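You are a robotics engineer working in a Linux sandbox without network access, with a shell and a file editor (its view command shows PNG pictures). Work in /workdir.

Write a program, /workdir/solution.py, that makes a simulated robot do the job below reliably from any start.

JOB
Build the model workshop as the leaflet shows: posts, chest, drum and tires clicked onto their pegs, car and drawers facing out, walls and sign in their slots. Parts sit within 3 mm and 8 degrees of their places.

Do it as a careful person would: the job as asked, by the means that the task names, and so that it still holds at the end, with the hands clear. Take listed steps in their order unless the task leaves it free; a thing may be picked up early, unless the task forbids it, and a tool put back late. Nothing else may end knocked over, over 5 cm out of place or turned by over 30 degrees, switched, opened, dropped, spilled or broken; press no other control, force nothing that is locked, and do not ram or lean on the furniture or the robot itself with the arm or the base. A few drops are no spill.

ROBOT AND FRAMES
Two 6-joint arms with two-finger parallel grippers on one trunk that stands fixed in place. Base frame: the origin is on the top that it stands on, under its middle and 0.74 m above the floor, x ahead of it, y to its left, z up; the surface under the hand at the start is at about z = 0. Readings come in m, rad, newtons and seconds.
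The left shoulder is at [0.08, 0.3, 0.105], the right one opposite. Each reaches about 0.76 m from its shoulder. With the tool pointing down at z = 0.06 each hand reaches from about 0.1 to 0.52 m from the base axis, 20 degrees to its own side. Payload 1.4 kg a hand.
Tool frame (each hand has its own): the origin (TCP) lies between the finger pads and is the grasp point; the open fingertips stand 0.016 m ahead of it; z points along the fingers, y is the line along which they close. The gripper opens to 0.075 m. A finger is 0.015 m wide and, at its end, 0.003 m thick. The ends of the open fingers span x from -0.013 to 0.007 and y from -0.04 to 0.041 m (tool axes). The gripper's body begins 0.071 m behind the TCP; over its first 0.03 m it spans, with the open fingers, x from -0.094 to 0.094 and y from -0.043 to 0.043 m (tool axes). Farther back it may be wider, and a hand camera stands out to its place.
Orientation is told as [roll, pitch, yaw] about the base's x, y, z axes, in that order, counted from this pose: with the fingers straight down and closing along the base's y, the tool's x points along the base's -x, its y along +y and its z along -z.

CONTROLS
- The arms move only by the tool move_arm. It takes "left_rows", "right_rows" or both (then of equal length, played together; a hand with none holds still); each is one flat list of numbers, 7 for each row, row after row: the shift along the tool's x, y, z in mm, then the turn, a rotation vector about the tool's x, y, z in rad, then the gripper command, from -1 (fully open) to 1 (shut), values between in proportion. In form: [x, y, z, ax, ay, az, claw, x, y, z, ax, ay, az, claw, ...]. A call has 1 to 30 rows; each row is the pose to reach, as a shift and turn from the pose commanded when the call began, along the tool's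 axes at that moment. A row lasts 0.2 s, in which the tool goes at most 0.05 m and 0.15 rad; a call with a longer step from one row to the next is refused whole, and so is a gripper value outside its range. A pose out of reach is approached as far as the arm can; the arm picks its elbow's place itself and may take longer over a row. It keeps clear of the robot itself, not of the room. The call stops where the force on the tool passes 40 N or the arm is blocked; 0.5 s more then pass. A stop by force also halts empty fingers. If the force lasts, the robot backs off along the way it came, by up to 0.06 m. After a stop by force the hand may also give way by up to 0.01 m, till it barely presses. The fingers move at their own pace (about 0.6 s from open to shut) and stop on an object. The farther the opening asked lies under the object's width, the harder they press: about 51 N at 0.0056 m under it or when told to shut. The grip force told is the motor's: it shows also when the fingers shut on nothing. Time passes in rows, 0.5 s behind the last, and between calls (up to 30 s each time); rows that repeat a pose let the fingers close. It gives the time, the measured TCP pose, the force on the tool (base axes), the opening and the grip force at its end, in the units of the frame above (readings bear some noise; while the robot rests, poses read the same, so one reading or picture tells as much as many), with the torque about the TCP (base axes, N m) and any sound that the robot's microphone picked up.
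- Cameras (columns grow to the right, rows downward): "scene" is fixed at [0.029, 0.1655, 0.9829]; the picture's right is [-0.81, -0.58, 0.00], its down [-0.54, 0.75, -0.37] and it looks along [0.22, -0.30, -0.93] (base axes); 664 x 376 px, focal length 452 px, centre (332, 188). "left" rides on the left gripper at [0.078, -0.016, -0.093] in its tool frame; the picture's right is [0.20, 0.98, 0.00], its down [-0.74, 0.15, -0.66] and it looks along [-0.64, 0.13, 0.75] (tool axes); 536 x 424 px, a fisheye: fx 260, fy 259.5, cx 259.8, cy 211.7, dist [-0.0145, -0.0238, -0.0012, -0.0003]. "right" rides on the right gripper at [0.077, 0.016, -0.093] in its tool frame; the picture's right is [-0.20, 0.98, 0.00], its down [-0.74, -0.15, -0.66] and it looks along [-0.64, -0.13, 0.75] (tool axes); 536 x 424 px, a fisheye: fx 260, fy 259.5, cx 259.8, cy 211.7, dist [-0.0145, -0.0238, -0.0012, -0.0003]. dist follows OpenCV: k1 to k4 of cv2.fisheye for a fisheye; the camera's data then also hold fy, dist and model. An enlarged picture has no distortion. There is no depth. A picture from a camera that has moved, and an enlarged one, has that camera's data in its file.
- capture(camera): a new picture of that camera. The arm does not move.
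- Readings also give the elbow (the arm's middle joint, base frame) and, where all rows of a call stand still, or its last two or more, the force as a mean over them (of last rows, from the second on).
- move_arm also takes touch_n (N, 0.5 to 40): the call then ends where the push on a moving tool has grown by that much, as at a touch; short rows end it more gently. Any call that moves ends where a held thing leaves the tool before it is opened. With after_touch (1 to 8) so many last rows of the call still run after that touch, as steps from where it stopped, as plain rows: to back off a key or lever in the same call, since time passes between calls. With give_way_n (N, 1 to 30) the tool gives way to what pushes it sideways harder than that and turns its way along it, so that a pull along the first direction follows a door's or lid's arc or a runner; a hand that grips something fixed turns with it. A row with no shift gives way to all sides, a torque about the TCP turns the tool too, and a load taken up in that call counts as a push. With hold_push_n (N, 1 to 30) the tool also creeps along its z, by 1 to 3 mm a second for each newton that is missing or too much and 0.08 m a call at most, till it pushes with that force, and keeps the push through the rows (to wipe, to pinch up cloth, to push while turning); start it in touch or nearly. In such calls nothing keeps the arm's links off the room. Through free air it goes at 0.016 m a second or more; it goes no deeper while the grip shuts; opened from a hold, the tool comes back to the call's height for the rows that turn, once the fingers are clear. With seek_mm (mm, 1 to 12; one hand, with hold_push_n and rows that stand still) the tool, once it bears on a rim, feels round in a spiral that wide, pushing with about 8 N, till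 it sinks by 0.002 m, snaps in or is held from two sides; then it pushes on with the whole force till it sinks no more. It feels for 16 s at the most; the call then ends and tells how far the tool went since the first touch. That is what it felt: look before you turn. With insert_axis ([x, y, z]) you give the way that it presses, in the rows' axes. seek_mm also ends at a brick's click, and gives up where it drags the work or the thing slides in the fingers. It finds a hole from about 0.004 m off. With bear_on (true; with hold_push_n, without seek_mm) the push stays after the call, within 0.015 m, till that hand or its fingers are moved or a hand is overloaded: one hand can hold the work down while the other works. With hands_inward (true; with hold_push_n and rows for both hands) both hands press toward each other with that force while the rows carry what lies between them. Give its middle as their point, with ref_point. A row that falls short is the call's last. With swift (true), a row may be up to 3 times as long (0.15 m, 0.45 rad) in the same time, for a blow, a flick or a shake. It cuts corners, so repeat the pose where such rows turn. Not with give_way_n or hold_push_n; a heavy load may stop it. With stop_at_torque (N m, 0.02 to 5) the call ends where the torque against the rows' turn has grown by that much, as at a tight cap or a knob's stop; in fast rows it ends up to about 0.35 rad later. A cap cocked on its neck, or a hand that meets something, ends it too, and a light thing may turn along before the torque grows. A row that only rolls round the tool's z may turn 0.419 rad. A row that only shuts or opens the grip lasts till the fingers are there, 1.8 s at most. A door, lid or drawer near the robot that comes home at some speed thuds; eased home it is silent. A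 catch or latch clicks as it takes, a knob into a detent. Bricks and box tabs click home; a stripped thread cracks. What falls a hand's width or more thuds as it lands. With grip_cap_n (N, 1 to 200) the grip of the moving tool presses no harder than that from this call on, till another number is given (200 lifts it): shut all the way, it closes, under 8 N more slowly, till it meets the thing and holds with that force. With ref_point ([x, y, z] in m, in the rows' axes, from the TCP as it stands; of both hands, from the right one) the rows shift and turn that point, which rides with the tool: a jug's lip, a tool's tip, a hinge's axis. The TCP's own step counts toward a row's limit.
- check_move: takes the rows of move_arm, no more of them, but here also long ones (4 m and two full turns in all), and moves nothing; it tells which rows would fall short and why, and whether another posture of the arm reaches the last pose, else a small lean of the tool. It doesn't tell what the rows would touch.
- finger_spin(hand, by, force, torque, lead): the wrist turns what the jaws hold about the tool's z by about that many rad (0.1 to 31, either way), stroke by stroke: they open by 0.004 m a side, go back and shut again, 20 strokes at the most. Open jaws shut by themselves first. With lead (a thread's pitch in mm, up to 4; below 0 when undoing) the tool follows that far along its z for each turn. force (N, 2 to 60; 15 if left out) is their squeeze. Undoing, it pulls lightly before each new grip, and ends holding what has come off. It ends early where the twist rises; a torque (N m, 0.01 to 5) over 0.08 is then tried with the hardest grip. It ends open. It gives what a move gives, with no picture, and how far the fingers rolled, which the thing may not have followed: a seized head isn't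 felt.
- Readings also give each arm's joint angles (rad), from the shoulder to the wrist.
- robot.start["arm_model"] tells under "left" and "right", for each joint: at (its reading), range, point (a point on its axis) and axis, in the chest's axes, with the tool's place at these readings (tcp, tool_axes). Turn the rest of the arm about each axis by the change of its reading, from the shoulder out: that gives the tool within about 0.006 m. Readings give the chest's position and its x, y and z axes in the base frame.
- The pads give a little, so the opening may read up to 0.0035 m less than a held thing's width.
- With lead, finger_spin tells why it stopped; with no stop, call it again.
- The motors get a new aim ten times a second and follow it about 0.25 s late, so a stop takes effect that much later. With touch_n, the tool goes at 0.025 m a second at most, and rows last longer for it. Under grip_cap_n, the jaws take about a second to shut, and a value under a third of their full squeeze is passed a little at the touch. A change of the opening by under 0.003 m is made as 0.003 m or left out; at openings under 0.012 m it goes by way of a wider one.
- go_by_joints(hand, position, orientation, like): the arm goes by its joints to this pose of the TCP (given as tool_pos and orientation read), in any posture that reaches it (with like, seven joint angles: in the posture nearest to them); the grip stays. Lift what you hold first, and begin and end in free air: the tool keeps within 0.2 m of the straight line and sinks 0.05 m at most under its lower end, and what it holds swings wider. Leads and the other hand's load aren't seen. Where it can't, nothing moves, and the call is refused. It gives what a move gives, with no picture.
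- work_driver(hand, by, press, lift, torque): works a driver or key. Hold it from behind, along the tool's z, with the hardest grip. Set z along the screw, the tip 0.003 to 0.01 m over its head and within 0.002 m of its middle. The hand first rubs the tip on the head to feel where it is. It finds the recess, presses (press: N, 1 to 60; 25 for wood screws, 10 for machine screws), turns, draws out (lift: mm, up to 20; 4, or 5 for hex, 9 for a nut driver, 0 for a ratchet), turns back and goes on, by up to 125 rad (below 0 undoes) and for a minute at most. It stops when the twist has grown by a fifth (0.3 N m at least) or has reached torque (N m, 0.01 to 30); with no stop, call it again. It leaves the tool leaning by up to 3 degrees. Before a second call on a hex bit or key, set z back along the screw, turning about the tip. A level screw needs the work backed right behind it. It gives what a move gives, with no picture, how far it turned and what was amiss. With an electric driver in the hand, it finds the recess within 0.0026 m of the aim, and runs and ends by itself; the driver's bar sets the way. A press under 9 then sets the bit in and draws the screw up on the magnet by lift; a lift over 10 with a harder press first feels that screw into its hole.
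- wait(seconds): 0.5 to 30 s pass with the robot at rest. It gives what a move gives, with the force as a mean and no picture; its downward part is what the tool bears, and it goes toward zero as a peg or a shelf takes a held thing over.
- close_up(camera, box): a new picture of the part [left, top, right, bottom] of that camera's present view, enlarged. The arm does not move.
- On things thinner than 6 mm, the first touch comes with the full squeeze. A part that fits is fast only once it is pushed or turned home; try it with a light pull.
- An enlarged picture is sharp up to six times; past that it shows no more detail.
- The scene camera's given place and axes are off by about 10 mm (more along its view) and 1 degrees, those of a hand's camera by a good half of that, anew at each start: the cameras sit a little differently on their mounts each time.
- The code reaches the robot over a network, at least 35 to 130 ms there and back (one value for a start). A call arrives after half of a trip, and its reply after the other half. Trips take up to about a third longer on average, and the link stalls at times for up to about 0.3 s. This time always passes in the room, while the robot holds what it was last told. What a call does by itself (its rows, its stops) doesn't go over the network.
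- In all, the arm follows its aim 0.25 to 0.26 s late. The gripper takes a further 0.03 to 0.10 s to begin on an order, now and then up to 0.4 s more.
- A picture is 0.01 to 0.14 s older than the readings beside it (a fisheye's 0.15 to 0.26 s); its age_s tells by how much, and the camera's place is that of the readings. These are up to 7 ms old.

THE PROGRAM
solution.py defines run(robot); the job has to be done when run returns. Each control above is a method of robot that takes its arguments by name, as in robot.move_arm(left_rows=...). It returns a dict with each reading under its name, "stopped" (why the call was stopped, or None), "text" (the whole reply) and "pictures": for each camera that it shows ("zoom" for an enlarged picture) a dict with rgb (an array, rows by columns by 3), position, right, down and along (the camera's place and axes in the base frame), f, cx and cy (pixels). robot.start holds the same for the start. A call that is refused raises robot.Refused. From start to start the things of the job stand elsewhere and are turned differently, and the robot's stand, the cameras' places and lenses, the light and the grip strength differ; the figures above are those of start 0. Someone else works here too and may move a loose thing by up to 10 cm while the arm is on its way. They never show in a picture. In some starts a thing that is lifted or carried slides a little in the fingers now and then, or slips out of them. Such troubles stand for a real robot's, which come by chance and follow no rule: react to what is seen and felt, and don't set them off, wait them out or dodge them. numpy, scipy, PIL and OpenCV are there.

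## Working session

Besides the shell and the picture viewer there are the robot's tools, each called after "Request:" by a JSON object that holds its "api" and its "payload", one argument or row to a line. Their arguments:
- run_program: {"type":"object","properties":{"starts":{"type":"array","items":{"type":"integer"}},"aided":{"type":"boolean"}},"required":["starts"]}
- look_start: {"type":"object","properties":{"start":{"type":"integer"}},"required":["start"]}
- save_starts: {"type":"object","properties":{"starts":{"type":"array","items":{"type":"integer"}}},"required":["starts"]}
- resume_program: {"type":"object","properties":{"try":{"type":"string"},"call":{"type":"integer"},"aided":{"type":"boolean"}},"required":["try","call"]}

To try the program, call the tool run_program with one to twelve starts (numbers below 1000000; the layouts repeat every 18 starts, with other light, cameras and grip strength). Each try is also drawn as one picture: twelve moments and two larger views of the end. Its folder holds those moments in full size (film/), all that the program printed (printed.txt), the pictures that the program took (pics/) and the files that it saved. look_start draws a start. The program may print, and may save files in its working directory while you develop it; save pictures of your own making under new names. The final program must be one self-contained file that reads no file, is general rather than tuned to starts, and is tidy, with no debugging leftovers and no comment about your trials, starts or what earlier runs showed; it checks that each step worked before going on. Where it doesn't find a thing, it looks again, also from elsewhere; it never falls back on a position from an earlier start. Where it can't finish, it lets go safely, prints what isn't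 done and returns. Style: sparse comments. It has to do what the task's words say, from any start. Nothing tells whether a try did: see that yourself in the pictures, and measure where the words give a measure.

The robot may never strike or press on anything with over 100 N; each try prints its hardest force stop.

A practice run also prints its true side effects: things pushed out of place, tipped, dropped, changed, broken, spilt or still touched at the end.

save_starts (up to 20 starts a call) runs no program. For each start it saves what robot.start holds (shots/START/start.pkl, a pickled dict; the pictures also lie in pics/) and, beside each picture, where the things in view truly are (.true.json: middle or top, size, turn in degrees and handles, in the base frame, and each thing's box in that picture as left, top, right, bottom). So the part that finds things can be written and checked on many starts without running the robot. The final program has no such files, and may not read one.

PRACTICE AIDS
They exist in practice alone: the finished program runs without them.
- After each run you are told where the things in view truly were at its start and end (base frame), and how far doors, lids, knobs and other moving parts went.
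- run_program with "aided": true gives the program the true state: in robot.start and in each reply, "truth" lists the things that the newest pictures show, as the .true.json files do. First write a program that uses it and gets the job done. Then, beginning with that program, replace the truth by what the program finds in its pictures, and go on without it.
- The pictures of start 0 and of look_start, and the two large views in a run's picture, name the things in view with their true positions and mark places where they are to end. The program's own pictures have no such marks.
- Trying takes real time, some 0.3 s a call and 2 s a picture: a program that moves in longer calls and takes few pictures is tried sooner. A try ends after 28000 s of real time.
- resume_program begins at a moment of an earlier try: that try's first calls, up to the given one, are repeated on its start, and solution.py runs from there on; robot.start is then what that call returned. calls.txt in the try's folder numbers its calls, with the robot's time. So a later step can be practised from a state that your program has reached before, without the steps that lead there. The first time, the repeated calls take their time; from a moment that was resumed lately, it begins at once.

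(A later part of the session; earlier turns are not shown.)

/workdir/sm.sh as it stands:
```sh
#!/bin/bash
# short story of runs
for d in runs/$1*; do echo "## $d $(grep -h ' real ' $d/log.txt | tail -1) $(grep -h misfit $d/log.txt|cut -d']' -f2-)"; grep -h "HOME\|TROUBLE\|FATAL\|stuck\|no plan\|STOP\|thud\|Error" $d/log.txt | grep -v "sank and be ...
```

Request:
{"api": "run_program", "payload": {
  "starts": [72,73,74,75,76,77,78,79,80,81,82,83],
  "aided": true
}}

```text
start 72: the program ran to its end; ended at 1174 s after 773 calls; force stops 0; side effects: none; picture: runs/028_start72/film.png
truly, at the start (base frame, m): workshop floor slab middle [0.355, -0.037, 0.013], turned -95.0 degrees; long brick wall middle [0.4, 0.268, 0.051], turned -6.0 degrees; notched brick wall middle [0.396, 0.223, 0.051], turned -6.0 degrees; notched brick wall middle [0.391, 0.178, 0.051], turned -6.0 degrees; workshop sign middle [0.387, 0.133, 0.021], turned -6.0 degrees; lift deck middle [0.322, -0.242, 0.009], turned -111.0 degrees; show coupe middle [0.199, -0.368, 0.015], turned -98.0 degrees; lift post middle [0.178, -0.081, 0.007], turned 13.0 degrees; lift post middle [0.368, -0.361, 0.009], turned 112.0 degrees; tool chest middle [0.474, -0.095, 0.01], turned 129.0 degrees; oil drum middle [0.46, -0.255, 0.01], turned 149.0 degrees; tire stack middle [0.443, -0.371, 0.013], turned 31.0 degrees; dashboard middle [0.421, 0.374, 0.017], turned -96.0 degrees; windshield middle [0.326, 0.378, 0.015], turned -96.0 degrees; push bar middle [0.507, 0.38, 0.01], turned -96.0 degrees; pickup bed middle [0.429, 0.458, 0.014], turned -96.0 degrees
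truly, at the end (base frame, m): workshop floor slab middle [0.355, -0.037, 0.013], turned -95.0 degrees; long brick wall middle [0.426, -0.042, 0.053], turned -95.0 degrees; notched brick wall middle [0.346, -0.147, 0.053], turned -5.0 degrees; notched brick wall middle [0.364, 0.073, 0.053], turned -5.0 degrees; workshop sign middle [0.301, -0.033, 0.1], turned -95.0 degrees; lift deck middle [0.36, 0.0, 0.049], turned -95.0 degrees; show coupe middle [0.36, 0.001, 0.065], turned 176.0 degrees; lift post middle [0.357, -0.042, 0.04], turned 166.0 degrees; lift post middle [0.364, 0.043, 0.04], turned 166.0 degrees; tool chest middle [0.398, -0.103, 0.032], turned -94.0 degrees; oil drum middle [0.349, -0.119, 0.029], turned 87.0 degrees; tire stack middle [0.307, -0.085, 0.029], turned 86.0 degrees; windshield middle [0.326, 0.378, 0.015], turned -96.0 degrees; open cab middle [0.335, 0.468, 0.019], turned -96.0 degrees; dashboard middle [0.421, 0.374, 0.017], turned -96.0 degrees; pickup bed middle [0.429, 0.458, 0.014], turned -96.0 degrees
the chest slipped out of the hand
the drum is not where it was
the workshop is built

start 73: the program ran to its end; ended at 1112 s after 732 calls; force stops 0; side effects: none; picture: runs/028_start73/film.png
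truly, at the start (base frame, m): workshop floor slab middle [0.191, 0.057, 0.013], turned -179.0 degrees; long brick wall middle [0.339, 0.296, 0.051], turned -4.0 degrees; notched brick wall middle [0.335, 0.251, 0.051], turned -4.0 degrees; notched brick wall middle [0.332, 0.206, 0.051], turned -4.0 degrees; workshop sign middle [0.328, 0.161, 0.021], turned -4.0 degrees; lift deck middle [0.358, -0.136, 0.009], turned -171.0 degrees; show coupe middle [0.21, -0.211, 0.016], turned -24.0 degrees; lift post middle [0.149, -0.12, 0.007], turned 146.0 degrees; lift post middle [0.188, -0.336, 0.009], turned -6.0 degrees; tool chest middle [0.371, 0.044, 0.01], turned 138.0 degrees; oil drum middle [0.341, -0.341, 0.01], turned -51.0 degrees; tire stack middle [0.362, -0.234, 0.013], turned 130.0 degrees; dashboard middle [0.357, 0.402, 0.017], turned -94.0 degrees; windshield middle [0.261, 0.404, 0.015], turned -94.0 degrees; push bar middle [0.442, 0.411, 0.01], turned -94.0 degrees; open cab middle [0.268, 0.494, 0.019], turned -94.0 degrees
truly, at the end (base frame, m): workshop floor slab middle [0.191, 0.057, 0.013], turned -179.0 degrees; long brick wall middle [0.193, -0.014, 0.053], turned -179.0 degrees; notched brick wall middle [0.301, 0.059, 0.053], turned -89.0 degrees; workshop sign middle [0.19, 0.111, 0.1], turned 1.0 degrees; lift deck middle [0.23, 0.055, 0.049], turned -179.0 degrees; show coupe middle [0.228, 0.055, 0.065], turned 91.0 degrees; lift post middle [0.186, 0.055, 0.04], turned -164.0 degrees; lift post middle [0.272, 0.056, 0.04], turned -41.0 degrees; windshield middle [0.261, 0.404, 0.015], turned -94.0 degrees; open cab middle [0.268, 0.494, 0.019], turned -94.0 degrees; dashboard middle [0.357, 0.402, 0.017], turned -94.0 degrees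; pickup bed middle [0.363, 0.487, 0.014], turned -94.0 degrees; push bar middle [0.442, 0.411, 0.01], turned -94.0 degrees; fuel tank middle [0.449, 0.491, 0.014], turned -94.0 degrees; hot rod chassis middle [0.378, 0.686, 0.027], turned -94.0 degrees; flat box leaflet middle [0.582, 0.32, 0.133], turned 86.0 degrees
the workshop is built

start 74: the program ran to its end; ended at 1427 s after 839 calls; force stops 0; side effects: none; picture: runs/028_start74/film.png
truly, at the start (base frame, m): workshop floor slab middle [0.232, 0.05, 0.013], turned 157.0 degrees; long brick wall middle [0.314, 0.36, 0.051], turned 7.0 degrees; notched brick wall middle [0.32, 0.315, 0.051], turned 7.0 degrees; notched brick wall middle [0.325, 0.271, 0.051], turned 7.0 degrees; workshop sign middle [0.331, 0.226, 0.021], turned 7.0 degrees; lift deck middle [0.422, -0.171, 0.009], turned -73.0 degrees; show coupe middle [0.415, -0.289, 0.016], turned -163.0 degrees; lift post middle [0.454, 0.078, 0.009], turned 51.0 degrees; lift post middle [0.269, -0.25, 0.009], turned -174.0 degrees; tool chest middle [0.474, -0.062, 0.01], turned 76.0 degrees; oil drum middle [0.262, -0.134, 0.01], turned -173.0 degrees; tire stack middle [0.502, -0.272, 0.013], turned -57.0 degrees; flat box leaflet middle [0.549, 0.431, 0.133], turned 97.0 degrees; dashboard middle [0.311, 0.468, 0.017], turned -83.0 degrees; push bar middle [0.394, 0.493, 0.01], turned -83.0 degrees; windshield middle [0.217, 0.451, 0.015], turned -83.0 degrees
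truly, at the end (base frame, m): workshop floor slab middle [0.232, 0.05, 0.013], turned 157.0 degrees; long brick wall middle [0.204, -0.015, 0.053], turned -23.0 degrees; notched brick wall middle [0.333, 0.008, 0.053], turned -113.0 degrees; notched brick wall middle [0.131, 0.094, 0.053], turned -113.0 degrees; workshop sign middle [0.253, 0.101, 0.1], turned -23.0 degrees; lift deck middle [0.266, 0.034, 0.049], turned -23.0 degrees; show coupe middle [0.265, 0.033, 0.065], turned 66.0 degrees; lift post middle [0.227, 0.051, 0.04], turned 14.0 degrees; lift post middle [0.306, 0.017, 0.04], turned 41.0 degrees; tool chest middle [0.156, 0.031, 0.032], turned 157.0 degrees; oil drum middle [0.157, 0.083, 0.029], turned 140.0 degrees; tire stack middle [0.201, 0.111, 0.029], turned -28.0 degrees; windshield middle [0.217, 0.451, 0.015], turned -83.0 degrees; dashboard middle [0.311, 0.468, 0.017], turned -83.0 degrees; open cab middle [0.207, 0.541, 0.019], turned -83.0 degrees; flat box leaflet middle [0.549, 0.431, 0.133], turned 97.0 degrees
the tires may not stand as it was put
the workshop is built

start 75: the program ran to its end; ended at 1556 s after 996 calls; force stops 0; side effects: none; picture: runs/028_start75/film.png
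truly, at the start (base frame, m): workshop floor slab middle [0.383, -0.009, 0.013], turned -94.0 degrees; long brick wall middle [0.376, 0.311, 0.051], turned -5.0 degrees; notched brick wall middle [0.372, 0.266, 0.051], turned -5.0 degrees; notched brick wall middle [0.367, 0.221, 0.051], turned -5.0 degrees; workshop sign middle [0.363, 0.176, 0.021], turned -5.0 degrees; lift deck middle [0.324, -0.203, 0.009], turned -100.0 degrees; show coupe middle [0.277, -0.325, 0.015], turned 76.0 degrees; lift post middle [0.188, -0.279, 0.009], turned 24.0 degrees; lift post middle [0.403, -0.294, 0.009], turned -6.0 degrees; tool chest middle [0.225, 0.061, 0.01], turned 156.0 degrees; oil drum middle [0.435, -0.181, 0.01], turned -60.0 degrees; tire stack middle [0.185, -0.101, 0.012], turned -15.0 degrees; dashboard middle [0.395, 0.417, 0.017], turned -95.0 degrees; push bar middle [0.481, 0.424, 0.01], turned -95.0 degrees; windshield middle [0.3, 0.421, 0.015], turned -95.0 degrees; pickup bed middle [0.403, 0.502, 0.014], turned -95.0 degrees
truly, at the end (base frame, m): workshop floor slab middle [0.383, -0.008, 0.013], turned -94.0 degrees; long brick wall middle [0.454, -0.013, 0.053], turned -94.0 degrees; notched brick wall middle [0.39, 0.102, 0.053], turned -4.0 degrees; notched brick wall middle [0.375, -0.118, 0.053], turned -4.0 degrees; workshop sign middle [0.329, -0.004, 0.1], turned -94.0 degrees; lift deck middle [0.387, 0.03, 0.049], turned -94.0 degrees; show coupe middle [0.387, 0.03, 0.065], turned 177.0 degrees; lift post middle [0.391, 0.072, 0.04], turned 177.0 degrees; lift post middle [0.385, -0.014, 0.04], turned 157.0 degrees; tool chest middle [0.427, -0.074, 0.032], turned -94.0 degrees; oil drum middle [0.378, -0.09, 0.029], turned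 -80.0 degrees; tire stack middle [0.336, -0.057, 0.029], turned -44.0 degrees; windshield middle [0.3, 0.421, 0.015], turned -95.0 degrees; open cab middle [0.309, 0.51, 0.019], turned -95.0 degrees; dashboard middle [0.395, 0.417, 0.017], turned -95.0 degrees; pickup bed middle [0.403, 0.502, 0.014], turned -95.0 degrees
the workshop is built

start 76: the program ran to its end; ended at 1299 s after 815 calls; force stops 0; side effects: none; picture: runs/028_start76/film.png
truly, at the start (base frame, m): workshop floor slab middle [0.385, 0.016, 0.013], turned -95.0 degrees; long brick wall middle [0.41, 0.317, 0.051], turned -3.0 degrees; notched brick wall middle [0.408, 0.272, 0.051], turned -3.0 degrees; notched brick wall middle [0.405, 0.227, 0.051], turned -3.0 degrees; workshop sign middle [0.403, 0.183, 0.021], turned -3.0 degrees; lift deck middle [0.262, -0.188, 0.009], turned -86.0 degrees; show coupe middle [0.277, -0.315, 0.016], turned -161.0 degrees; lift post middle [0.258, -0.011, 0.009], turned 23.0 degrees; lift post middle [0.382, -0.262, 0.009], turned 142.0 degrees; tool chest middle [0.415, -0.195, 0.01], turned -103.0 degrees; oil drum middle [0.508, -0.012, 0.01], turned -137.0 degrees; tire stack middle [0.478, -0.243, 0.013], turned 176.0 degrees; dashboard middle [0.426, 0.424, 0.017], turned -93.0 degrees; windshield middle [0.331, 0.424, 0.015], turned -93.0 degrees; push bar middle [0.512, 0.435, 0.01], turned -93.0 degrees; open cab middle [0.336, 0.514, 0.019], turned -93.0 degrees
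truly, at the end (base frame, m): workshop floor slab middle [0.385, 0.016, 0.013], turned -95.0 degrees; long brick wall middle [0.456, 0.01, 0.053], turned -95.0 degrees; notched brick wall middle [0.376, -0.093, 0.053], turned -5.0 degrees; notched brick wall middle [0.394, 0.126, 0.053], turned -5.0 degrees; workshop sign middle [0.414, 0.182, 0.021], turned -3.0 degrees; lift deck middle [0.391, 0.054, 0.049], turned -95.0 degrees; show coupe middle [0.391, 0.055, 0.065], turned 176.0 degrees; lift post middle [0.387, 0.011, 0.04], turned 165.0 degrees; lift post middle [0.394, 0.097, 0.04], turned -179.0 degrees; tool chest middle [0.428, -0.05, 0.032], turned -94.0 degrees; oil drum middle [0.378, -0.066, 0.029], turned -42.0 degrees; tire stack middle [0.337, -0.032, 0.029], turned -174.0 degrees; windshield middle [0.331, 0.424, 0.015], turned -93.0 degrees; open cab middle [0.336, 0.514, 0.019], turned -93.0 degrees; dashboard middle [0.426, 0.424, 0.017], turned -93.0 degrees; pickup bed middle [0.431, 0.509, 0.014], turned -93.0 degrees
the drum may not stand as it was put
the sign slipped out of the hand
not done: sign

start 77: the program ran to its end; ended at 1120 s after 680 calls; force stops 0; side effects: none; picture: runs/028_start77/film.png
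truly, at the start (base frame, m): workshop floor slab middle [0.309, -0.007, 0.013], turned -175.0 degrees; long brick wall middle [0.343, 0.279, 0.051], turned 7.0 degrees; notched brick wall middle [0.348, 0.234, 0.051], turned 7.0 degrees; notched brick wall middle [0.354, 0.189, 0.051], turned 7.0 degrees; workshop sign middle [0.359, 0.144, 0.021], turned 7.0 degrees; lift deck middle [0.329, -0.232, 0.009], turned -79.0 degrees; show coupe middle [0.435, -0.364, 0.015], turned -52.0 degrees; lift post middle [0.512, -0.274, 0.009], turned -36.0 degrees; lift post middle [0.263, -0.369, 0.007], turned -144.0 degrees; tool chest middle [0.337, -0.321, 0.01], turned 9.0 degrees; oil drum middle [0.483, 0.025, 0.01], turned -154.0 degrees; tire stack middle [0.273, -0.126, 0.013], turned -125.0 degrees; dashboard middle [0.34, 0.386, 0.017], turned -83.0 degrees; push bar middle [0.423, 0.411, 0.01], turned -83.0 degrees; flat box leaflet middle [0.578, 0.349, 0.133], turned 97.0 degrees; windshield middle [0.246, 0.37, 0.015], turned -83.0 degrees
truly, at the end (base frame, m): workshop floor slab middle [0.308, -0.007, 0.013], turned -175.0 degrees; long brick wall middle [0.315, -0.077, 0.053], turned 5.0 degrees; notched brick wall middle [0.198, -0.017, 0.053], turned -85.0 degrees; notched brick wall middle [0.418, 0.004, 0.053], turned -85.0 degrees; workshop sign middle [0.303, 0.048, 0.1], turned 5.0 degrees; lift deck middle [0.346, -0.005, 0.049], turned 6.0 degrees; show coupe middle [0.346, -0.005, 0.065], turned 95.0 degrees; lift post middle [0.304, -0.009, 0.04], turned 163.0 degrees; lift post middle [0.389, -0.001, 0.04], turned 43.0 degrees; tire stack middle [0.253, 0.032, 0.029], turned -136.0 degrees; windshield middle [0.246, 0.37, 0.015],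 turned -83.0 degrees; open cab middle [0.236, 0.46, 0.019], turned -83.0 degrees; dashboard middle [0.34, 0.386, 0.017], turned -83.0 degrees; pickup bed middle [0.33, 0.471, 0.014], turned -83.0 degrees; push bar middle [0.423, 0.411, 0.01], turned -83.0 degrees; fuel tank middle [0.413, 0.491, 0.014], turned -83.0 degrees
the workshop is built

start 78: the program ran to its end; ended at 1243 s after 777 calls; force stops 0; side effects: none; picture: runs/028_start78/film.png
truly, at the start (base frame, m): workshop floor slab middle [0.288, 0.073, 0.013], turned -168.0 degrees; long brick wall middle [0.338, 0.402, 0.051], turned 1.0 degrees; notched brick wall middle [0.339, 0.357, 0.051], turned 1.0 degrees; notched brick wall middle [0.34, 0.312, 0.051], turned 1.0 degrees; workshop sign middle [0.341, 0.267, 0.021], turned 1.0 degrees; lift deck middle [0.32, -0.126, 0.009], turned -83.0 degrees; show coupe middle [0.3, -0.255, 0.015], turned -107.0 degrees; lift post middle [0.137, 0.197, 0.007], turned -17.0 degrees; lift post middle [0.461, 0.067, 0.009], turned -166.0 degrees; tool chest middle [0.208, -0.218, 0.01], turned 157.0 degrees; oil drum middle [0.386, -0.25, 0.01], turned -75.0 degrees; tire stack middle [0.454, -0.122, 0.013], turned 112.0 degrees; model workshop leaflet middle [0.59, 0.004, 0.133], turned -89.0 degrees; flat box leaflet middle [0.578, 0.449, 0.133], turned 91.0 degrees; dashboard middle [0.346, 0.51, 0.017], turned -89.0 degrees; push bar middle [0.431, 0.526, 0.01], turned -89.0 degrees
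truly, at the end (base frame, m): workshop floor slab middle [0.288, 0.073, 0.013], turned -168.0 degrees; long brick wall middle [0.303, 0.003, 0.053], turned 12.0 degrees; notched brick wall middle [0.18, 0.051, 0.053], turned -78.0 degrees; notched brick wall middle [0.396, 0.095, 0.053], turned -78.0 degrees; workshop sign middle [0.277, 0.126, 0.1], turned 12.0 degrees; lift deck middle [0.326, 0.078, 0.049], turned 12.0 degrees; show coupe middle [0.326, 0.078, 0.065], turned 101.0 degrees; lift post middle [0.284, 0.07, 0.04], turned 81.0 degrees; lift post middle [0.368, 0.087, 0.04], turned -39.0 degrees; tool chest middle [0.237, 0.013, 0.032], turned -169.0 degrees; oil drum middle [0.208, 0.056, 0.029], turned 131.0 degrees; tire stack middle [0.229, 0.105, 0.029], turned 169.0 degrees; windshield middle [0.251, 0.503, 0.015], turned -89.0 degrees; dashboard middle [0.346, 0.51, 0.017], turned -89.0 degrees; push bar middle [0.431, 0.526, 0.01], turned -89.0 degrees; fuel tank middle [0.429, 0.606, 0.014], turned -89.0 degrees
the drum slipped out of the hand
the workshop is built

start 79: the program ran to its end; ended at 1623 s after 1116 calls; force stops 0; side effects: none; picture: runs/028_start79/film.png
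truly, at the start (base frame, m): workshop floor slab middle [0.326, 0.055, 0.013], turned 3.0 degrees; long brick wall middle [0.353, 0.374, 0.051], turned 2.0 degrees; notched brick wall middle [0.355, 0.329, 0.051], turned 2.0 degrees; notched brick wall middle [0.357, 0.284, 0.051], turned 2.0 degrees; workshop sign middle [0.359, 0.239, 0.021], turned 2.0 degrees; lift deck middle [0.399, -0.104, 0.009], turned -84.0 degrees; show coupe middle [0.389, -0.272, 0.016], turned -32.0 degrees; lift post middle [0.48, 0.081, 0.009], turned -10.0 degrees; lift post middle [0.289, -0.185, 0.009], turned -115.0 degrees; tool chest middle [0.22, -0.11, 0.009], turned -24.0 degrees; oil drum middle [0.477, -0.01, 0.01], turned 72.0 degrees; tire stack middle [0.294, -0.247, 0.013], turned -48.0 degrees; dashboard middle [0.359, 0.481, 0.017], turned -88.0 degrees; flat box leaflet middle [0.593, 0.426, 0.133], turned 92.0 degrees; windshield middle [0.264, 0.473, 0.015], turned -88.0 degrees; push bar middle [0.443, 0.5, 0.01], turned -88.0 degrees
truly, at the end (base frame, m): workshop floor slab middle [0.325, 0.056, 0.013], turned 3.0 degrees; long brick wall middle [0.322, 0.127, 0.053], turned 3.0 degrees; notched brick wall middle [0.215, 0.05, 0.053], turned 93.0 degrees; notched brick wall middle [0.436, 0.06, 0.053], turned 93.0 degrees; workshop sign middle [0.328, 0.001, 0.1], turned 3.0 degrees; lift deck middle [0.287, 0.055, 0.049], turned 3.0 degrees; show coupe middle [0.288, 0.056, 0.065], turned -87.0 degrees; lift post middle [0.244, 0.054, 0.04], turned -64.0 degrees; lift post middle [0.33, 0.058, 0.04], turned -68.0 degrees; tool chest middle [0.385, 0.106, 0.032], turned 2.0 degrees; oil drum middle [0.407, 0.059, 0.029], turned 16.0 degrees; tire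 stack middle [0.379, 0.014, 0.029], turned -71.0 degrees; windshield middle [0.264, 0.473, 0.015], turned -88.0 degrees; dashboard middle [0.359, 0.481, 0.017], turned -88.0 degrees; open cab middle [0.261, 0.563, 0.019], turned -88.0 degrees; pickup bed middle [0.356, 0.566, 0.014], turned -88.0 degrees
the chest is not where it was
the tires does not go into its place
the tires may not stand as it was put
the drum does not come down where it should
the drum does not come down where it should
the workshop is built

start 80: the program ran to its end; ended at 1110 s after 697 calls; force stops 0; side effects: none; picture: runs/028_start80/film.png
truly, at the start (base frame, m): workshop floor slab middle [0.286, -0.005, 0.013], turned 1.0 degrees; long brick wall middle [0.325, 0.271, 0.051], turned 4.0 degrees; notched brick wall middle [0.329, 0.226, 0.051], turned 4.0 degrees; notched brick wall middle [0.332, 0.181, 0.051], turned 4.0 degrees; workshop sign middle [0.336, 0.137, 0.021], turned 4.0 degrees; lift deck middle [0.399, -0.181, 0.009], turned -122.0 degrees; show coupe middle [0.433, -0.371, 0.015], turned 57.0 degrees; lift post middle [0.204, -0.138, 0.008], turned 164.0 degrees; lift post middle [0.268, -0.315, 0.009], turned 63.0 degrees; tool chest middle [0.272, -0.218, 0.01], turned -78.0 degrees; oil drum middle [0.348, -0.364, 0.01], turned 115.0 degrees; tire stack middle [0.274, -0.37, 0.013], turned -57.0 degrees; dashboard middle [0.327, 0.379, 0.017], turned -86.0 degrees; push bar middle [0.411, 0.4, 0.01], turned -86.0 degrees; flat box leaflet middle [0.563, 0.332, 0.133], turned 94.0 degrees; windshield middle [0.233, 0.367, 0.015], turned -86.0 degrees
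truly, at the end (base frame, m): workshop floor slab middle [0.286, -0.005, 0.013], turned 1.0 degrees; long brick wall middle [0.285, 0.067, 0.053], turned 1.0 degrees; notched brick wall middle [0.396, -0.003, 0.053], turned 91.0 degrees; notched brick wall middle [0.176, -0.006, 0.053], turned 91.0 degrees; workshop sign middle [0.285, -0.059, 0.1], turned 1.0 degrees; lift deck middle [0.248, -0.004, 0.049], turned 1.0 degrees; show coupe middle [0.248, -0.004, 0.065], turned -89.0 degrees; lift post middle [0.205, -0.004, 0.04], turned 174.0 degrees; lift post middle [0.291, -0.002, 0.04], turned -95.0 degrees; tool chest middle [0.347, 0.044, 0.032], turned 1.0 degrees; oil drum middle [0.368, -0.003, 0.029], turned -171.0 degrees; tire stack middle [0.338, -0.048, 0.029], turned -55.0 degrees; dashboard middle [0.327, 0.379, 0.017], turned -86.0 degrees; push bar middle [0.411, 0.4, 0.01], turned -86.0 degrees; flat box leaflet middle [0.563, 0.332, 0.133], turned 94.0 degrees
the workshop is built

start 81: the program ran to its end; ended at 1130 s after 691 calls; force stops 0; side effects: none; picture: runs/028_start81/film.png
truly, at the start (base frame, m): workshop floor slab middle [0.293, 0.024, 0.013], turned -90.0 degrees; long brick wall middle [0.327, 0.334, 0.051], turned -1.0 degrees; notched brick wall middle [0.326, 0.289, 0.051], turned -1.0 degrees; notched brick wall middle [0.326, 0.244, 0.051], turned -1.0 degrees; workshop sign middle [0.334, 0.369, 0.016], turned -3.0 degrees; lift deck middle [0.307, -0.166, 0.009], turned -91.0 degrees; show coupe middle [0.327, -0.302, 0.015], turned 111.0 degrees; lift post middle [0.169, 0.155, 0.007], turned 32.0 degrees; lift post middle [0.416, -0.25, 0.009], turned 31.0 degrees; tool chest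 middle [0.393, -0.159, 0.016], turned -93.0 degrees; oil drum middle [0.434, -0.085, 0.01], turned -93.0 degrees; tire stack middle [0.162, -0.212, 0.012], turned 21.0 degrees; dashboard middle [0.339, 0.441, 0.017], turned -91.0 degrees; windshield middle [0.244, 0.438, 0.015], turned -91.0 degrees; push bar middle [0.424, 0.455, 0.01], turned -91.0 degrees; open cab middle [0.246, 0.528, 0.019], turned -91.0 degrees
truly, at the end (base frame, m): workshop floor slab middle [0.293, 0.024, 0.013], turned -90.0 degrees; long brick wall middle [0.364, 0.024, 0.053], turned -90.0 degrees; notched brick wall middle [0.293, -0.086, 0.053], turned 0.0 degrees; notched brick wall middle [0.293, 0.134, 0.053], turned 0.0 degrees; workshop sign middle [0.239, 0.024, 0.1], turned -90.0 degrees; lift deck middle [0.295, 0.062, 0.049], turned -90.0 degrees; show coupe middle [0.296, 0.062, 0.065], turned -180.0 degrees; lift post middle [0.295, 0.019, 0.04], turned -168.0 degrees; lift post middle [0.295, 0.105, 0.04], turned -156.0 degrees; tool chest middle [0.341, -0.038, 0.032], turned -90.0 degrees; oil drum middle [0.293, -0.058, 0.029], turned -179.0 degrees; tire stack middle [0.249, -0.028, 0.029], turned -6.0 degrees; windshield middle [0.244, 0.438, 0.015], turned -91.0 degrees; dashboard middle [0.339, 0.441, 0.017], turned -91.0 degrees; open cab middle [0.246, 0.528, 0.019], turned -91.0 degrees; pickup bed middle [0.341, 0.526, 0.014], turned -91.0 degrees
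the drum does not come down where it should
the workshop is built

start 82: the program ran to its end; ended at 1129 s after 723 calls; force stops 0; side effects: none; picture: runs/028_start82/film.png
truly, at the start (base frame, m): workshop floor slab middle [0.377, -0.055, 0.013], turned -92.0 degrees; long brick wall middle [0.415, 0.251, 0.051], turned -5.0 degrees; notched brick wall middle [0.411, 0.206, 0.051], turned -5.0 degrees; notched brick wall middle [0.407, 0.161, 0.051], turned -5.0 degrees; workshop sign middle [0.403, 0.116, 0.021], turned -5.0 degrees; lift deck middle [0.353, -0.277, 0.009], turned -84.0 degrees; show coupe middle [0.387, -0.386, 0.016], turned 171.0 degrees; lift post middle [0.25, 0.026, 0.009], turned 169.0 degrees; lift post middle [0.222, -0.253, 0.009], turned 145.0 degrees; tool chest middle [0.455, -0.318, 0.01], turned -22.0 degrees; oil drum middle [0.503, 0.049, 0.01], turned 14.0 degrees; tire stack middle [0.236, -0.336, 0.013], turned -172.0 degrees; dashboard middle [0.434, 0.357, 0.017], turned -95.0 degrees; windshield middle [0.339, 0.36, 0.015], turned -95.0 degrees; push bar middle [0.52, 0.365, 0.01], turned -95.0 degrees; open cab middle [0.347, 0.45, 0.019], turned -95.0 degrees
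truly, at the end (base frame, m): workshop floor slab middle [0.377, -0.055, 0.013], turned -92.0 degrees; long brick wall middle [0.448, -0.058, 0.053], turned -92.0 degrees; notched brick wall middle [0.374, -0.165, 0.053], turned -2.0 degrees; notched brick wall middle [0.38, 0.055, 0.053], turned -2.0 degrees; workshop sign middle [0.323, -0.053, 0.1], turned -91.0 degrees; lift deck middle [0.38, -0.018, 0.049], turned -92.0 degrees; show coupe middle [0.381, -0.017, 0.065], turned 179.0 degrees; lift post middle [0.381, 0.026, 0.04], turned -172.0 degrees; lift post middle [0.379, -0.06, 0.04], turned -107.0 degrees; tool chest middle [0.423, -0.119, 0.032], turned -91.0 degrees; oil drum middle [0.375, -0.137, 0.029], turned 27.0 degrees; tire stack middle [0.332, -0.106, 0.029], turned -173.0 degrees; windshield middle [0.339, 0.36, 0.015], turned -95.0 degrees; open cab middle [0.347, 0.45, 0.019], turned -95.0 degrees; dashboard middle [0.434, 0.357, 0.017], turned -95.0 degrees; pickup bed middle [0.442, 0.442, 0.014], turned -95.0 degrees
truly, parts that move: flat teal box lid flap turns from 90 (shut) to 0 (open) degrees: 0 at the start, 0 to 0 on the way, 0 at the end
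the drum has shifted
the drum may not stand as it was put
the workshop is built

start 83: the program ran to its end; ended at 1180 s after 769 calls; force stops 0; side effects: none; picture: runs/028_start83/film.png
truly, at the start (base frame, m): workshop floor slab middle [0.279, -0.04, 0.013], turned -162.0 degrees; long brick wall middle [0.322, 0.258, 0.051], turned 6.0 degrees; notched brick wall middle [0.326, 0.213, 0.051], turned 6.0 degrees; notched brick wall middle [0.331, 0.169, 0.051], turned 6.0 degrees; workshop sign middle [0.335, 0.124, 0.021], turned 6.0 degrees; lift deck middle [0.374, -0.239, 0.009], turned -83.0 degrees; show coupe middle [0.339, -0.376, 0.016], turned 147.0 degrees; lift post middle [0.472, -0.271, 0.009], turned -61.0 degrees; lift post middle [0.224, -0.319, 0.007], turned 140.0 degrees; tool chest middle [0.445, 0.002, 0.01], turned 75.0 degrees; oil drum middle [0.266, -0.23, 0.01], turned -140.0 degrees; tire stack middle [0.289, -0.278, 0.013], turned 9.0 degrees; dashboard middle [0.321, 0.366, 0.017], turned -84.0 degrees; windshield middle [0.227, 0.352, 0.015], turned -84.0 degrees; push bar middle [0.404, 0.39, 0.01], turned -84.0 degrees; pickup bed middle [0.313, 0.451, 0.014], turned -84.0 degrees
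truly, at the end (base frame, m): workshop floor slab middle [0.279, -0.04, 0.013], turned -162.0 degrees; long brick wall middle [0.301, -0.107, 0.053], turned 18.0 degrees; notched brick wall middle [0.337, 0.254, 0.018], turned 5.0 degrees; notched brick wall middle [0.384, -0.006, 0.053], turned -72.0 degrees; workshop sign middle [0.335, 0.124, 0.021], turned 6.0 degrees; lift deck middle [0.316, -0.029, 0.049], turned 18.0 degrees; show coupe middle [0.317, -0.029, 0.065], turned 108.0 degrees; lift post middle [0.356, -0.017, 0.04], turned -81.0 degrees; lift post middle [0.275, -0.043, 0.04], turned -71.0 degrees; tool chest middle [0.235, -0.105, 0.032], turned -162.0 degrees; oil drum middle [0.201, -0.065, 0.029], turned -106.0 degrees; tire stack middle [0.216, -0.014, 0.029], turned 6.0 degrees; open cab middle [0.218, 0.441, 0.019], turned -84.0 degrees; windshield middle [0.227, 0.352, 0.015], turned -84.0 degrees; dashboard middle [0.321, 0.366, 0.017], turned -84.0 degrees; pickup bed middle [0.313, 0.451, 0.014], turned -84.0 degrees
the deck slipped out of the hand
the side wall slipped out of the hand
not done: side wall, sign
```

```bash
cd /workdir && ls && ./sm.sh 028 | head -120
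```

```text
__pycache__
ba.py
bak
bench.py
build.sh
cal1.pkl
cal2.pkl
cal3.pkl
cal4.pkl
cal5.pkl
chestfront.pkl
dev.py
e1.py
e2.py
e3.py
e4.py
e5.py
e6.py
ed.py
errs.py
exp
fake.py
ins.py
lg.sh
lib0.py
meas.py
mksnap.py
mont.py
ov.py
p1.py
pics
py
raw.py
rc.py
refine.py
rep.py
replay.py
res.py
runs
shots
signface.pkl
sm.sh
snap.py
solution.py
src
start0
t1.py
t10.py
t11.py
t12.py
t13.py
t14.py
t15.py
t16.py
t17.py
t18.py
t19.py
t2.py
t20.py
t21.py
t22.py
t23.py
t24.py
t25.py
t26.py
t27.py
t28.py
t29.py
t3.py
t30.py
t31.py
t32.py
t33.py
t34.py
t35.py
t36.py
t37.py
t38.py
t39.py
t4.py
t40.py
t41.py
t42.py
t43.py
t44.py
t45.py
t46.py
t47.py
t48.py
t49.py
t5.py
t50.py
t51.py
t52.py
t53.py
t54.py
t55.py
t56.py
t57.py
t58.py
t59.py
t6.py
t60.py
t61.py
t62.py
t63.py
t64.py
t65.py
t66.py
t67.py
t68.py
t69.py
t7.py
t70.py
t71.py
t72.py
t73.py
t74.py
t75.py
t76.py
t77.py
t78.py
t79.py
t8.py
t80.py
t81.py
t82.py
t83.py
t84.py
t85.py
t86.py
t87.py
t88.py
t89.py
t9.py
t90.py
tr.py
tt.py
v
views.pkl
w1.py
w2.py
w3.py
## runs/028_start72 [772 1173s] real 2654  misfit 53 []
post:0 post:0 deck:0 car:0 | @285 STOP (right hand): the held thing left the tool; the commanded pose is now th | @285 TROUBLE the chest slipped out of the hand chest:1 tires:0 | @408 TROUBLE the drum is not where it was | @450 STOP (right hand): the force on the tool changed by as much as was asked; the | drum:0 long wall:0 side wall:0 side wall:0 sign:0 
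## runs/028_start73 [731 1112s] real 2545  misfit 45 []
post:0 post:0 deck:0 car:0 chest:0 tires:1 | @436 STOP (right hand): the force on the tool changed by as much as was asked; the | drum:1 long wall:1 side wall:0 side wall:0 sign:0 
## runs/028_start74 [838 1427s] real 3148  misfit 58 []
post:0 | @177 STOP (right hand): the force on the tool changed by as much as was asked; the | post:2 deck:0 car:0 chest:0 | @495 TROUBLE the tires may not stand as it was put tires:0 drum:0 long wall:0 side wall:0 side wall:1 sign:0 
## runs/028_start75 [995 1556s] real 3753  misfit 38 []
post:0 post:0 deck:0 car:0 chest:2 tires:0 | @543 STOP (right hand): the force on the tool changed by as much as was asked; the | drum:5 long wall:0 side wall:1 side wall:0 sign:2 
## runs/028_start76 [814 1299s] real 2846  misfit 43 []
post:0 post:0 deck:0 car:0 chest:0 tires:0 | @468 TROUBLE the drum may not stand as it was put drum:0 long wall:0 side wall:0 side wall:0 | @694 STOP (left hand): the held thing left the tool; the commanded pose is now the | @694 TROUBLE the sign slipped out of the hand | @764 ==== no plan sign | @764 ==== stuck sign | @793 ==== stuck sign 
## runs/028_start77 [679 1120s] real 2538  misfit 59 []
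post:0 post:1 deck:0 car:0 chest:0 tires:0 | @416 STOP (left hand): the force on the tool changed by as much as was asked; the | drum:0 long wall:0 side wall:0 side wall:0 sign:0 
## runs/028_start78 [776 1243s] real 2721  misfit 39 []
post:0 post:0 deck:0 car:0 chest:0 tires:0 | @434 STOP (right hand): the held thing left the tool; the commanded pose is now the | @434 TROUBLE the drum slipped out of the hand | @455 STOP (right hand): the force on the tool changed by as much as was asked; the | drum:0 long wall:0 side wall:0 side wall:0 sign:1 
## runs/028_start79 [1115 1623s] real 4039  misfit 65 []
post:0 post:0 deck:0 car:0 | @299 TROUBLE the chest is not where it was chest:0 | @641 TROUBLE the tires does not go into its place | @653 TROUBLE the tires may not stand as it was put tires:0 | @710 STOP (right hand): the force on the tool changed by as much as was asked; the | @712 TROUBLE the drum does not come down where it should | @717 STOP (right hand): the force on the tool changed by as much as was asked; the | @719 TROUBLE the drum does not come down where it should | @724 STOP (right hand): the force on the tool changed by as much as was asked; the | drum:0 long wall:0 side wall:0 side wall:1 sign:2 
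## runs/028_start80 [696 1110s] real 2599  misfit 53 []
post:1 post:1 deck:0 car:0 chest:0 tires:0 | @405 STOP (right hand): the force on the tool changed by as much as was asked; the | drum:1 long wall:0 side wall:0 side wall:0 sign:0 
## runs/028_start81 [690 1130s] real 2577  misfit 40 []
post:0 post:0 deck:0 car:0 chest:0 tires:0 | @411 STOP (left hand): the force on the tool changed by as much as was asked; the c | @413 TROUBLE the drum does not come down where it should | @422 STOP (left hand): the force on the tool changed by as much as was asked; the | drum:0 long wall:0 side wall:0 side wall:0 sign:0 
## runs/028_start82 [722 1128s] real 2610  misfit 38 []
post:0 post:0 | @222 TROUBLE the drum has shifted | @236 STOP (left hand): the force on the tool changed by as much as was asked; the c | @240 TROUBLE the drum may not stand as it was put deck:0 car:0 chest:0 tires:0 drum:0 long wall:0 side wall:0 side wall:0 sign:0 
## runs/028_start83 [768 1180s] real 2595  misfit 55 []
post:0 post:0 | @277 STOP (right hand): the held thing left the tool; the commanded pose is now the | @277 TROUBLE the deck slipped out of the hand deck:0 car:0 chest:0 tires:0 drum:0 long wall:1 | @618 STOP (left hand): the held thing left the tool; the commanded pose is now the | @618 TROUBLE the side wall slipped out of the hand | @652 ==== no plan side wall side wall:0 | @706 ==== stuck side wall | @737 ==== stuck side wall 
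```

```bash
cd /workdir && wc -l src/*.py && cat src/k_job.py
```

```text
   206 src/a_geom.py
   157 src/b_arm.py
   321 src/c_vision.py
   212 src/d_parts.py
   200 src/e_motion.py
   126 src/f_calib.py
   151 src/g_cell.py
   152 src/h_plan.py
   524 src/i_find.py
   409 src/j_hands.py
   196 src/k_job.py
    77 src/z_debug.py
  2731 total


# ---------------------------------------------------------------- the job

NEEDS = {DECK: POST, CAR: DECK, SIGN: SIDE_WALL}


class Job(Worker):
    def guarded(self, action, *arguments):
        try:
            return action(*arguments)
        except (Trouble, self.robot.Refused) as trouble:
            LOG("TROUBLE", trouble)
            print(trouble)

    def take_stock(self):
        for arm in self.arms:
            arm.follow([arm.q, arm.q - [0, 0.25, 0, 0, 0, 0]])
        for arm in self.arms:
            self.calibrate(arm, 7)
        LOG("misfit", round(self.calibration.misfit), self.calibration.moves)
        self.slab = Thing(SLAB, self.calibration.slab, False)
        views = self.survey(SURVEY)
        if not any(self.find_rack(self.survey(SURVEY[:3], slant) if slant else views[:3]) for slant in (0, 0.2, 0.3)):
            raise Trouble("the walls were not found")
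        racked = [Thing(kind, self.rack @ slot) for kind, slot in zip(RACKED, RACK_SLOTS)]
        self.things = [self.slab] + racked + [Thing(kind) for kind in (DECK, CAR, CHEST, DRUM, POST, POST, TIRES)]
        for thing in self.things[1:]:
            for wall in racked[:3]:
                wall.astray = wall is thing
            self.guarded(self.find, thing, views)
        for arm in self.arms:
            self.guarded(self.sight_fingers, arm)
            self.guarded(self.watch_slab, arm, self.slab.middle)
            self.guarded(self.regain)
        return True

    def withdraw(self, arm):
        """Leaves tight quarters, straight up or back along the fingers."""
        if arm.gaps(arm.q[None], load=arm.load(), blocks=self.scenery(arm.held))[0] > (12 if arm.held else 8) * MM:
            return
        steps = np.arange(1, 9) * 5 * MM
        ways = [[lifted(arm.T, h) for h in steps], [arm.T @ shift(0, 0, -h) for h in steps]][:1 if arm.held else 2]
        ways = [Q[arm.room(Q) > 0] for Q in arm.inverse(np.array(ways))]
        ways = [Q for Q in ways if len(Q)]
        if ways:
            arm.slide(arm.forward(max(ways, key=lambda Q: arm.gaps(Q, blocks=self.scenery(arm.held)).sum())[-1]), 0.008)

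    def regain(self):
        """Frees the hands and looks for what has gone astray."""
        for arm in sorted(self.arms, key=lambda a: a.held is not None):
            self.withdraw(arm)
        if self.slab.astray:
            self.find_slab()
        for thing in [t for t in self.things if t.astray]:
            self.find(thing)

    def plan(self, thing, seat, *without):
        return Planner(self, thing, self.slab.T @ seat, self.scenery(thing, *without)).next_move()

    def coming(self, seat):
        """Where the parts of the steps before this seat's will stand."""
        before = itertools.takewhile(lambda step: step[1] is not seat, STEPS)
        return [b for kind, place in before for b in Thing(kind, self.slab.T @ place).blocks()]

    def plan_aside(self, thing, seat, keep_free=()):
        now = self.scenery(thing)
        return Planner(self, thing, self.slab.T @ seat, now + self.coming(seat) + list(keep_free)).next_move(now)

    def bring(self, thing, seat, keep_free=None):
        """Brings the part to its seat or, given room to keep free, out of the way."""
        upset = False
        for _ in range(14):
            try:
                if upset:
                    self.regain()
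                if thing not in self.things or thing.mishaps > 15:
                    break
                move = self.plan(thing, seat) if keep_free is None else self.plan_aside(thing, seat, keep_free)
                if move is None:
                    LOG("==== no plan", thing.kind.name)
                    break
                LOG("====", thing.kind.name, move.arm.hand, move.end, round(move.cost, 1), move.index, move.release, "tilt", round(np.arccos(-(move.goal @ thing.kind.grasps[move.release])[2, 2]) / DEG))
                if move.arm.held is None:
                    self.take(thing, move)
                {"seat": self.insert, "spot": self.set_down, "hand": self.hand_over}[move.end](thing, move)
                if keep_free is not None:
                    return True
                if move.end == "seat" and self.confirm(thing, seat, move.arm):
                    return True
                upset = False
            except (Trouble, self.robot.Refused) as trouble:
                LOG("TROUBLE", trouble)
                print(trouble)
                thing.mishaps, upset = thing.mishaps + 1, True
        self.empty_hands()
        return False

    def empty_hands(self):
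        """Puts down what is still held: at a free spot, or else right below."""
        for arm in self.arms:
            try:
                if arm.held:
                    self.withdraw(arm)
                    move = self.plan_aside(arm.held, self.open_seat(arm.held.kind))
                    if move:
                        self.set_down(arm.held, move)
            except Trouble as trouble:
                print(trouble)
            if arm.held:
                low = apply(arm.held.T, arm.held.kind.shape.points)[:, 2].min()
                arm.slide(lifted(arm.T, self.level(arm.held.middle) - low), 0.005, touch_n=8)
                arm.held.astray = True
                self.let_go(arm, 0.03)
            self.withdraw(arm)

    def loose(self, kind=None):
        return [t for t in self.things[1:] if t.seat is None and kind in (None, t.kind)]

    def open_steps(self):
        return [(kind, seat) for kind, seat in STEPS if not any(t.seat is seat for t in self.things)]

    def open_seat(self, kind):
        return next(seat for other, seat in self.open_steps() if other is kind)

    def clear_around(self, thing, seat):
        """Moves aside a loose part that keeps the hand from this one."""
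        for other in sorted(self.loose(), key=lambda t: norm(t.middle - thing.middle))[1:4]:
            if other.kind not in WALLS and self.plan(thing, seat, other):
                if self.bring(other, self.open_seat(other.kind), [Block(60, 60, (0, 6), shift(*thing.middle[:2], 0))]):
                    return True
        return False

    def keep_in_reach(self):
        """Moves the loose parts that the model would cut off before their turn."""
        for thing in [t for t in self.loose() if t.kind not in WALLS]:
            seat = self.open_seat(thing.kind)
            later = self.scenery(*self.loose()) + self.coming(seat)
            if not Planner(self, thing, self.slab.T @ seat, later).next_move():
                self.bring(thing, seat, [])

    def try_step(self, kind, seat):
        """One go at a step; tells whether there is no use in another."""
        self.regain()
        moves = [(self.plan(thing, seat), thing) for thing in self.loose(kind)]
        if any(move for move, _ in moves):
            return self.bring(min(moves, key=lambda m: m[0].cost if m[0] else np.inf)[1], seat)
        LOG("==== stuck", kind.name)
        return not any(self.clear_around(thing, seat) for thing in self.loose(kind))

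    def do_step(self, kind, seat):
        if not self.loose(kind):
            self.things.append(Thing(kind))
        for _ in range(3):
            if self.guarded(self.try_step, kind, seat):
                break

    def review(self, redo):
        """Looks over the parts that are not clicked fast; those of the given kinds are put back if they have moved."""
        for thing in [t for t in self.things if t.seat is not None and t.kind in (CAR, *PLATES)]:
            seat = thing.seat
            self.guarded(self.regain)
            self.guarded(self.confirm, thing, seat)
            if thing.seat is None and thing.kind in redo:
                self.do_step(thing.kind, seat)

    def build(self):
        for kind, seat in self.open_steps():
            if kind in (LONG_WALL, SIGN):
                self.review((CAR, *WALLS))
            if kind in (DECK, LONG_WALL):
                self.guarded(self.keep_in_reach)
            if all(other is not NEEDS.get(kind) for other, _ in self.open_steps()):
                self.do_step(kind, seat)
        self.review([SIGN])

    def finish(self):
        """Has another go at the steps that were left open."""
        if self.open_steps():
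            self.build()

    def leave(self):
        if self.rack is not None:
            self.empty_hands()
        for arm in self.arms:
            self.park(arm)


def run(robot):
    job = Job(robot)
    if job.guarded(job.take_stock):
        job.guarded(job.build)
        job.guarded(job.finish)
    job.guarded(job.leave)
    left = [kind.name for kind, _ in job.open_steps()]
    print("not done: " + ", ".join(left) if left else "the workshop is built")
```

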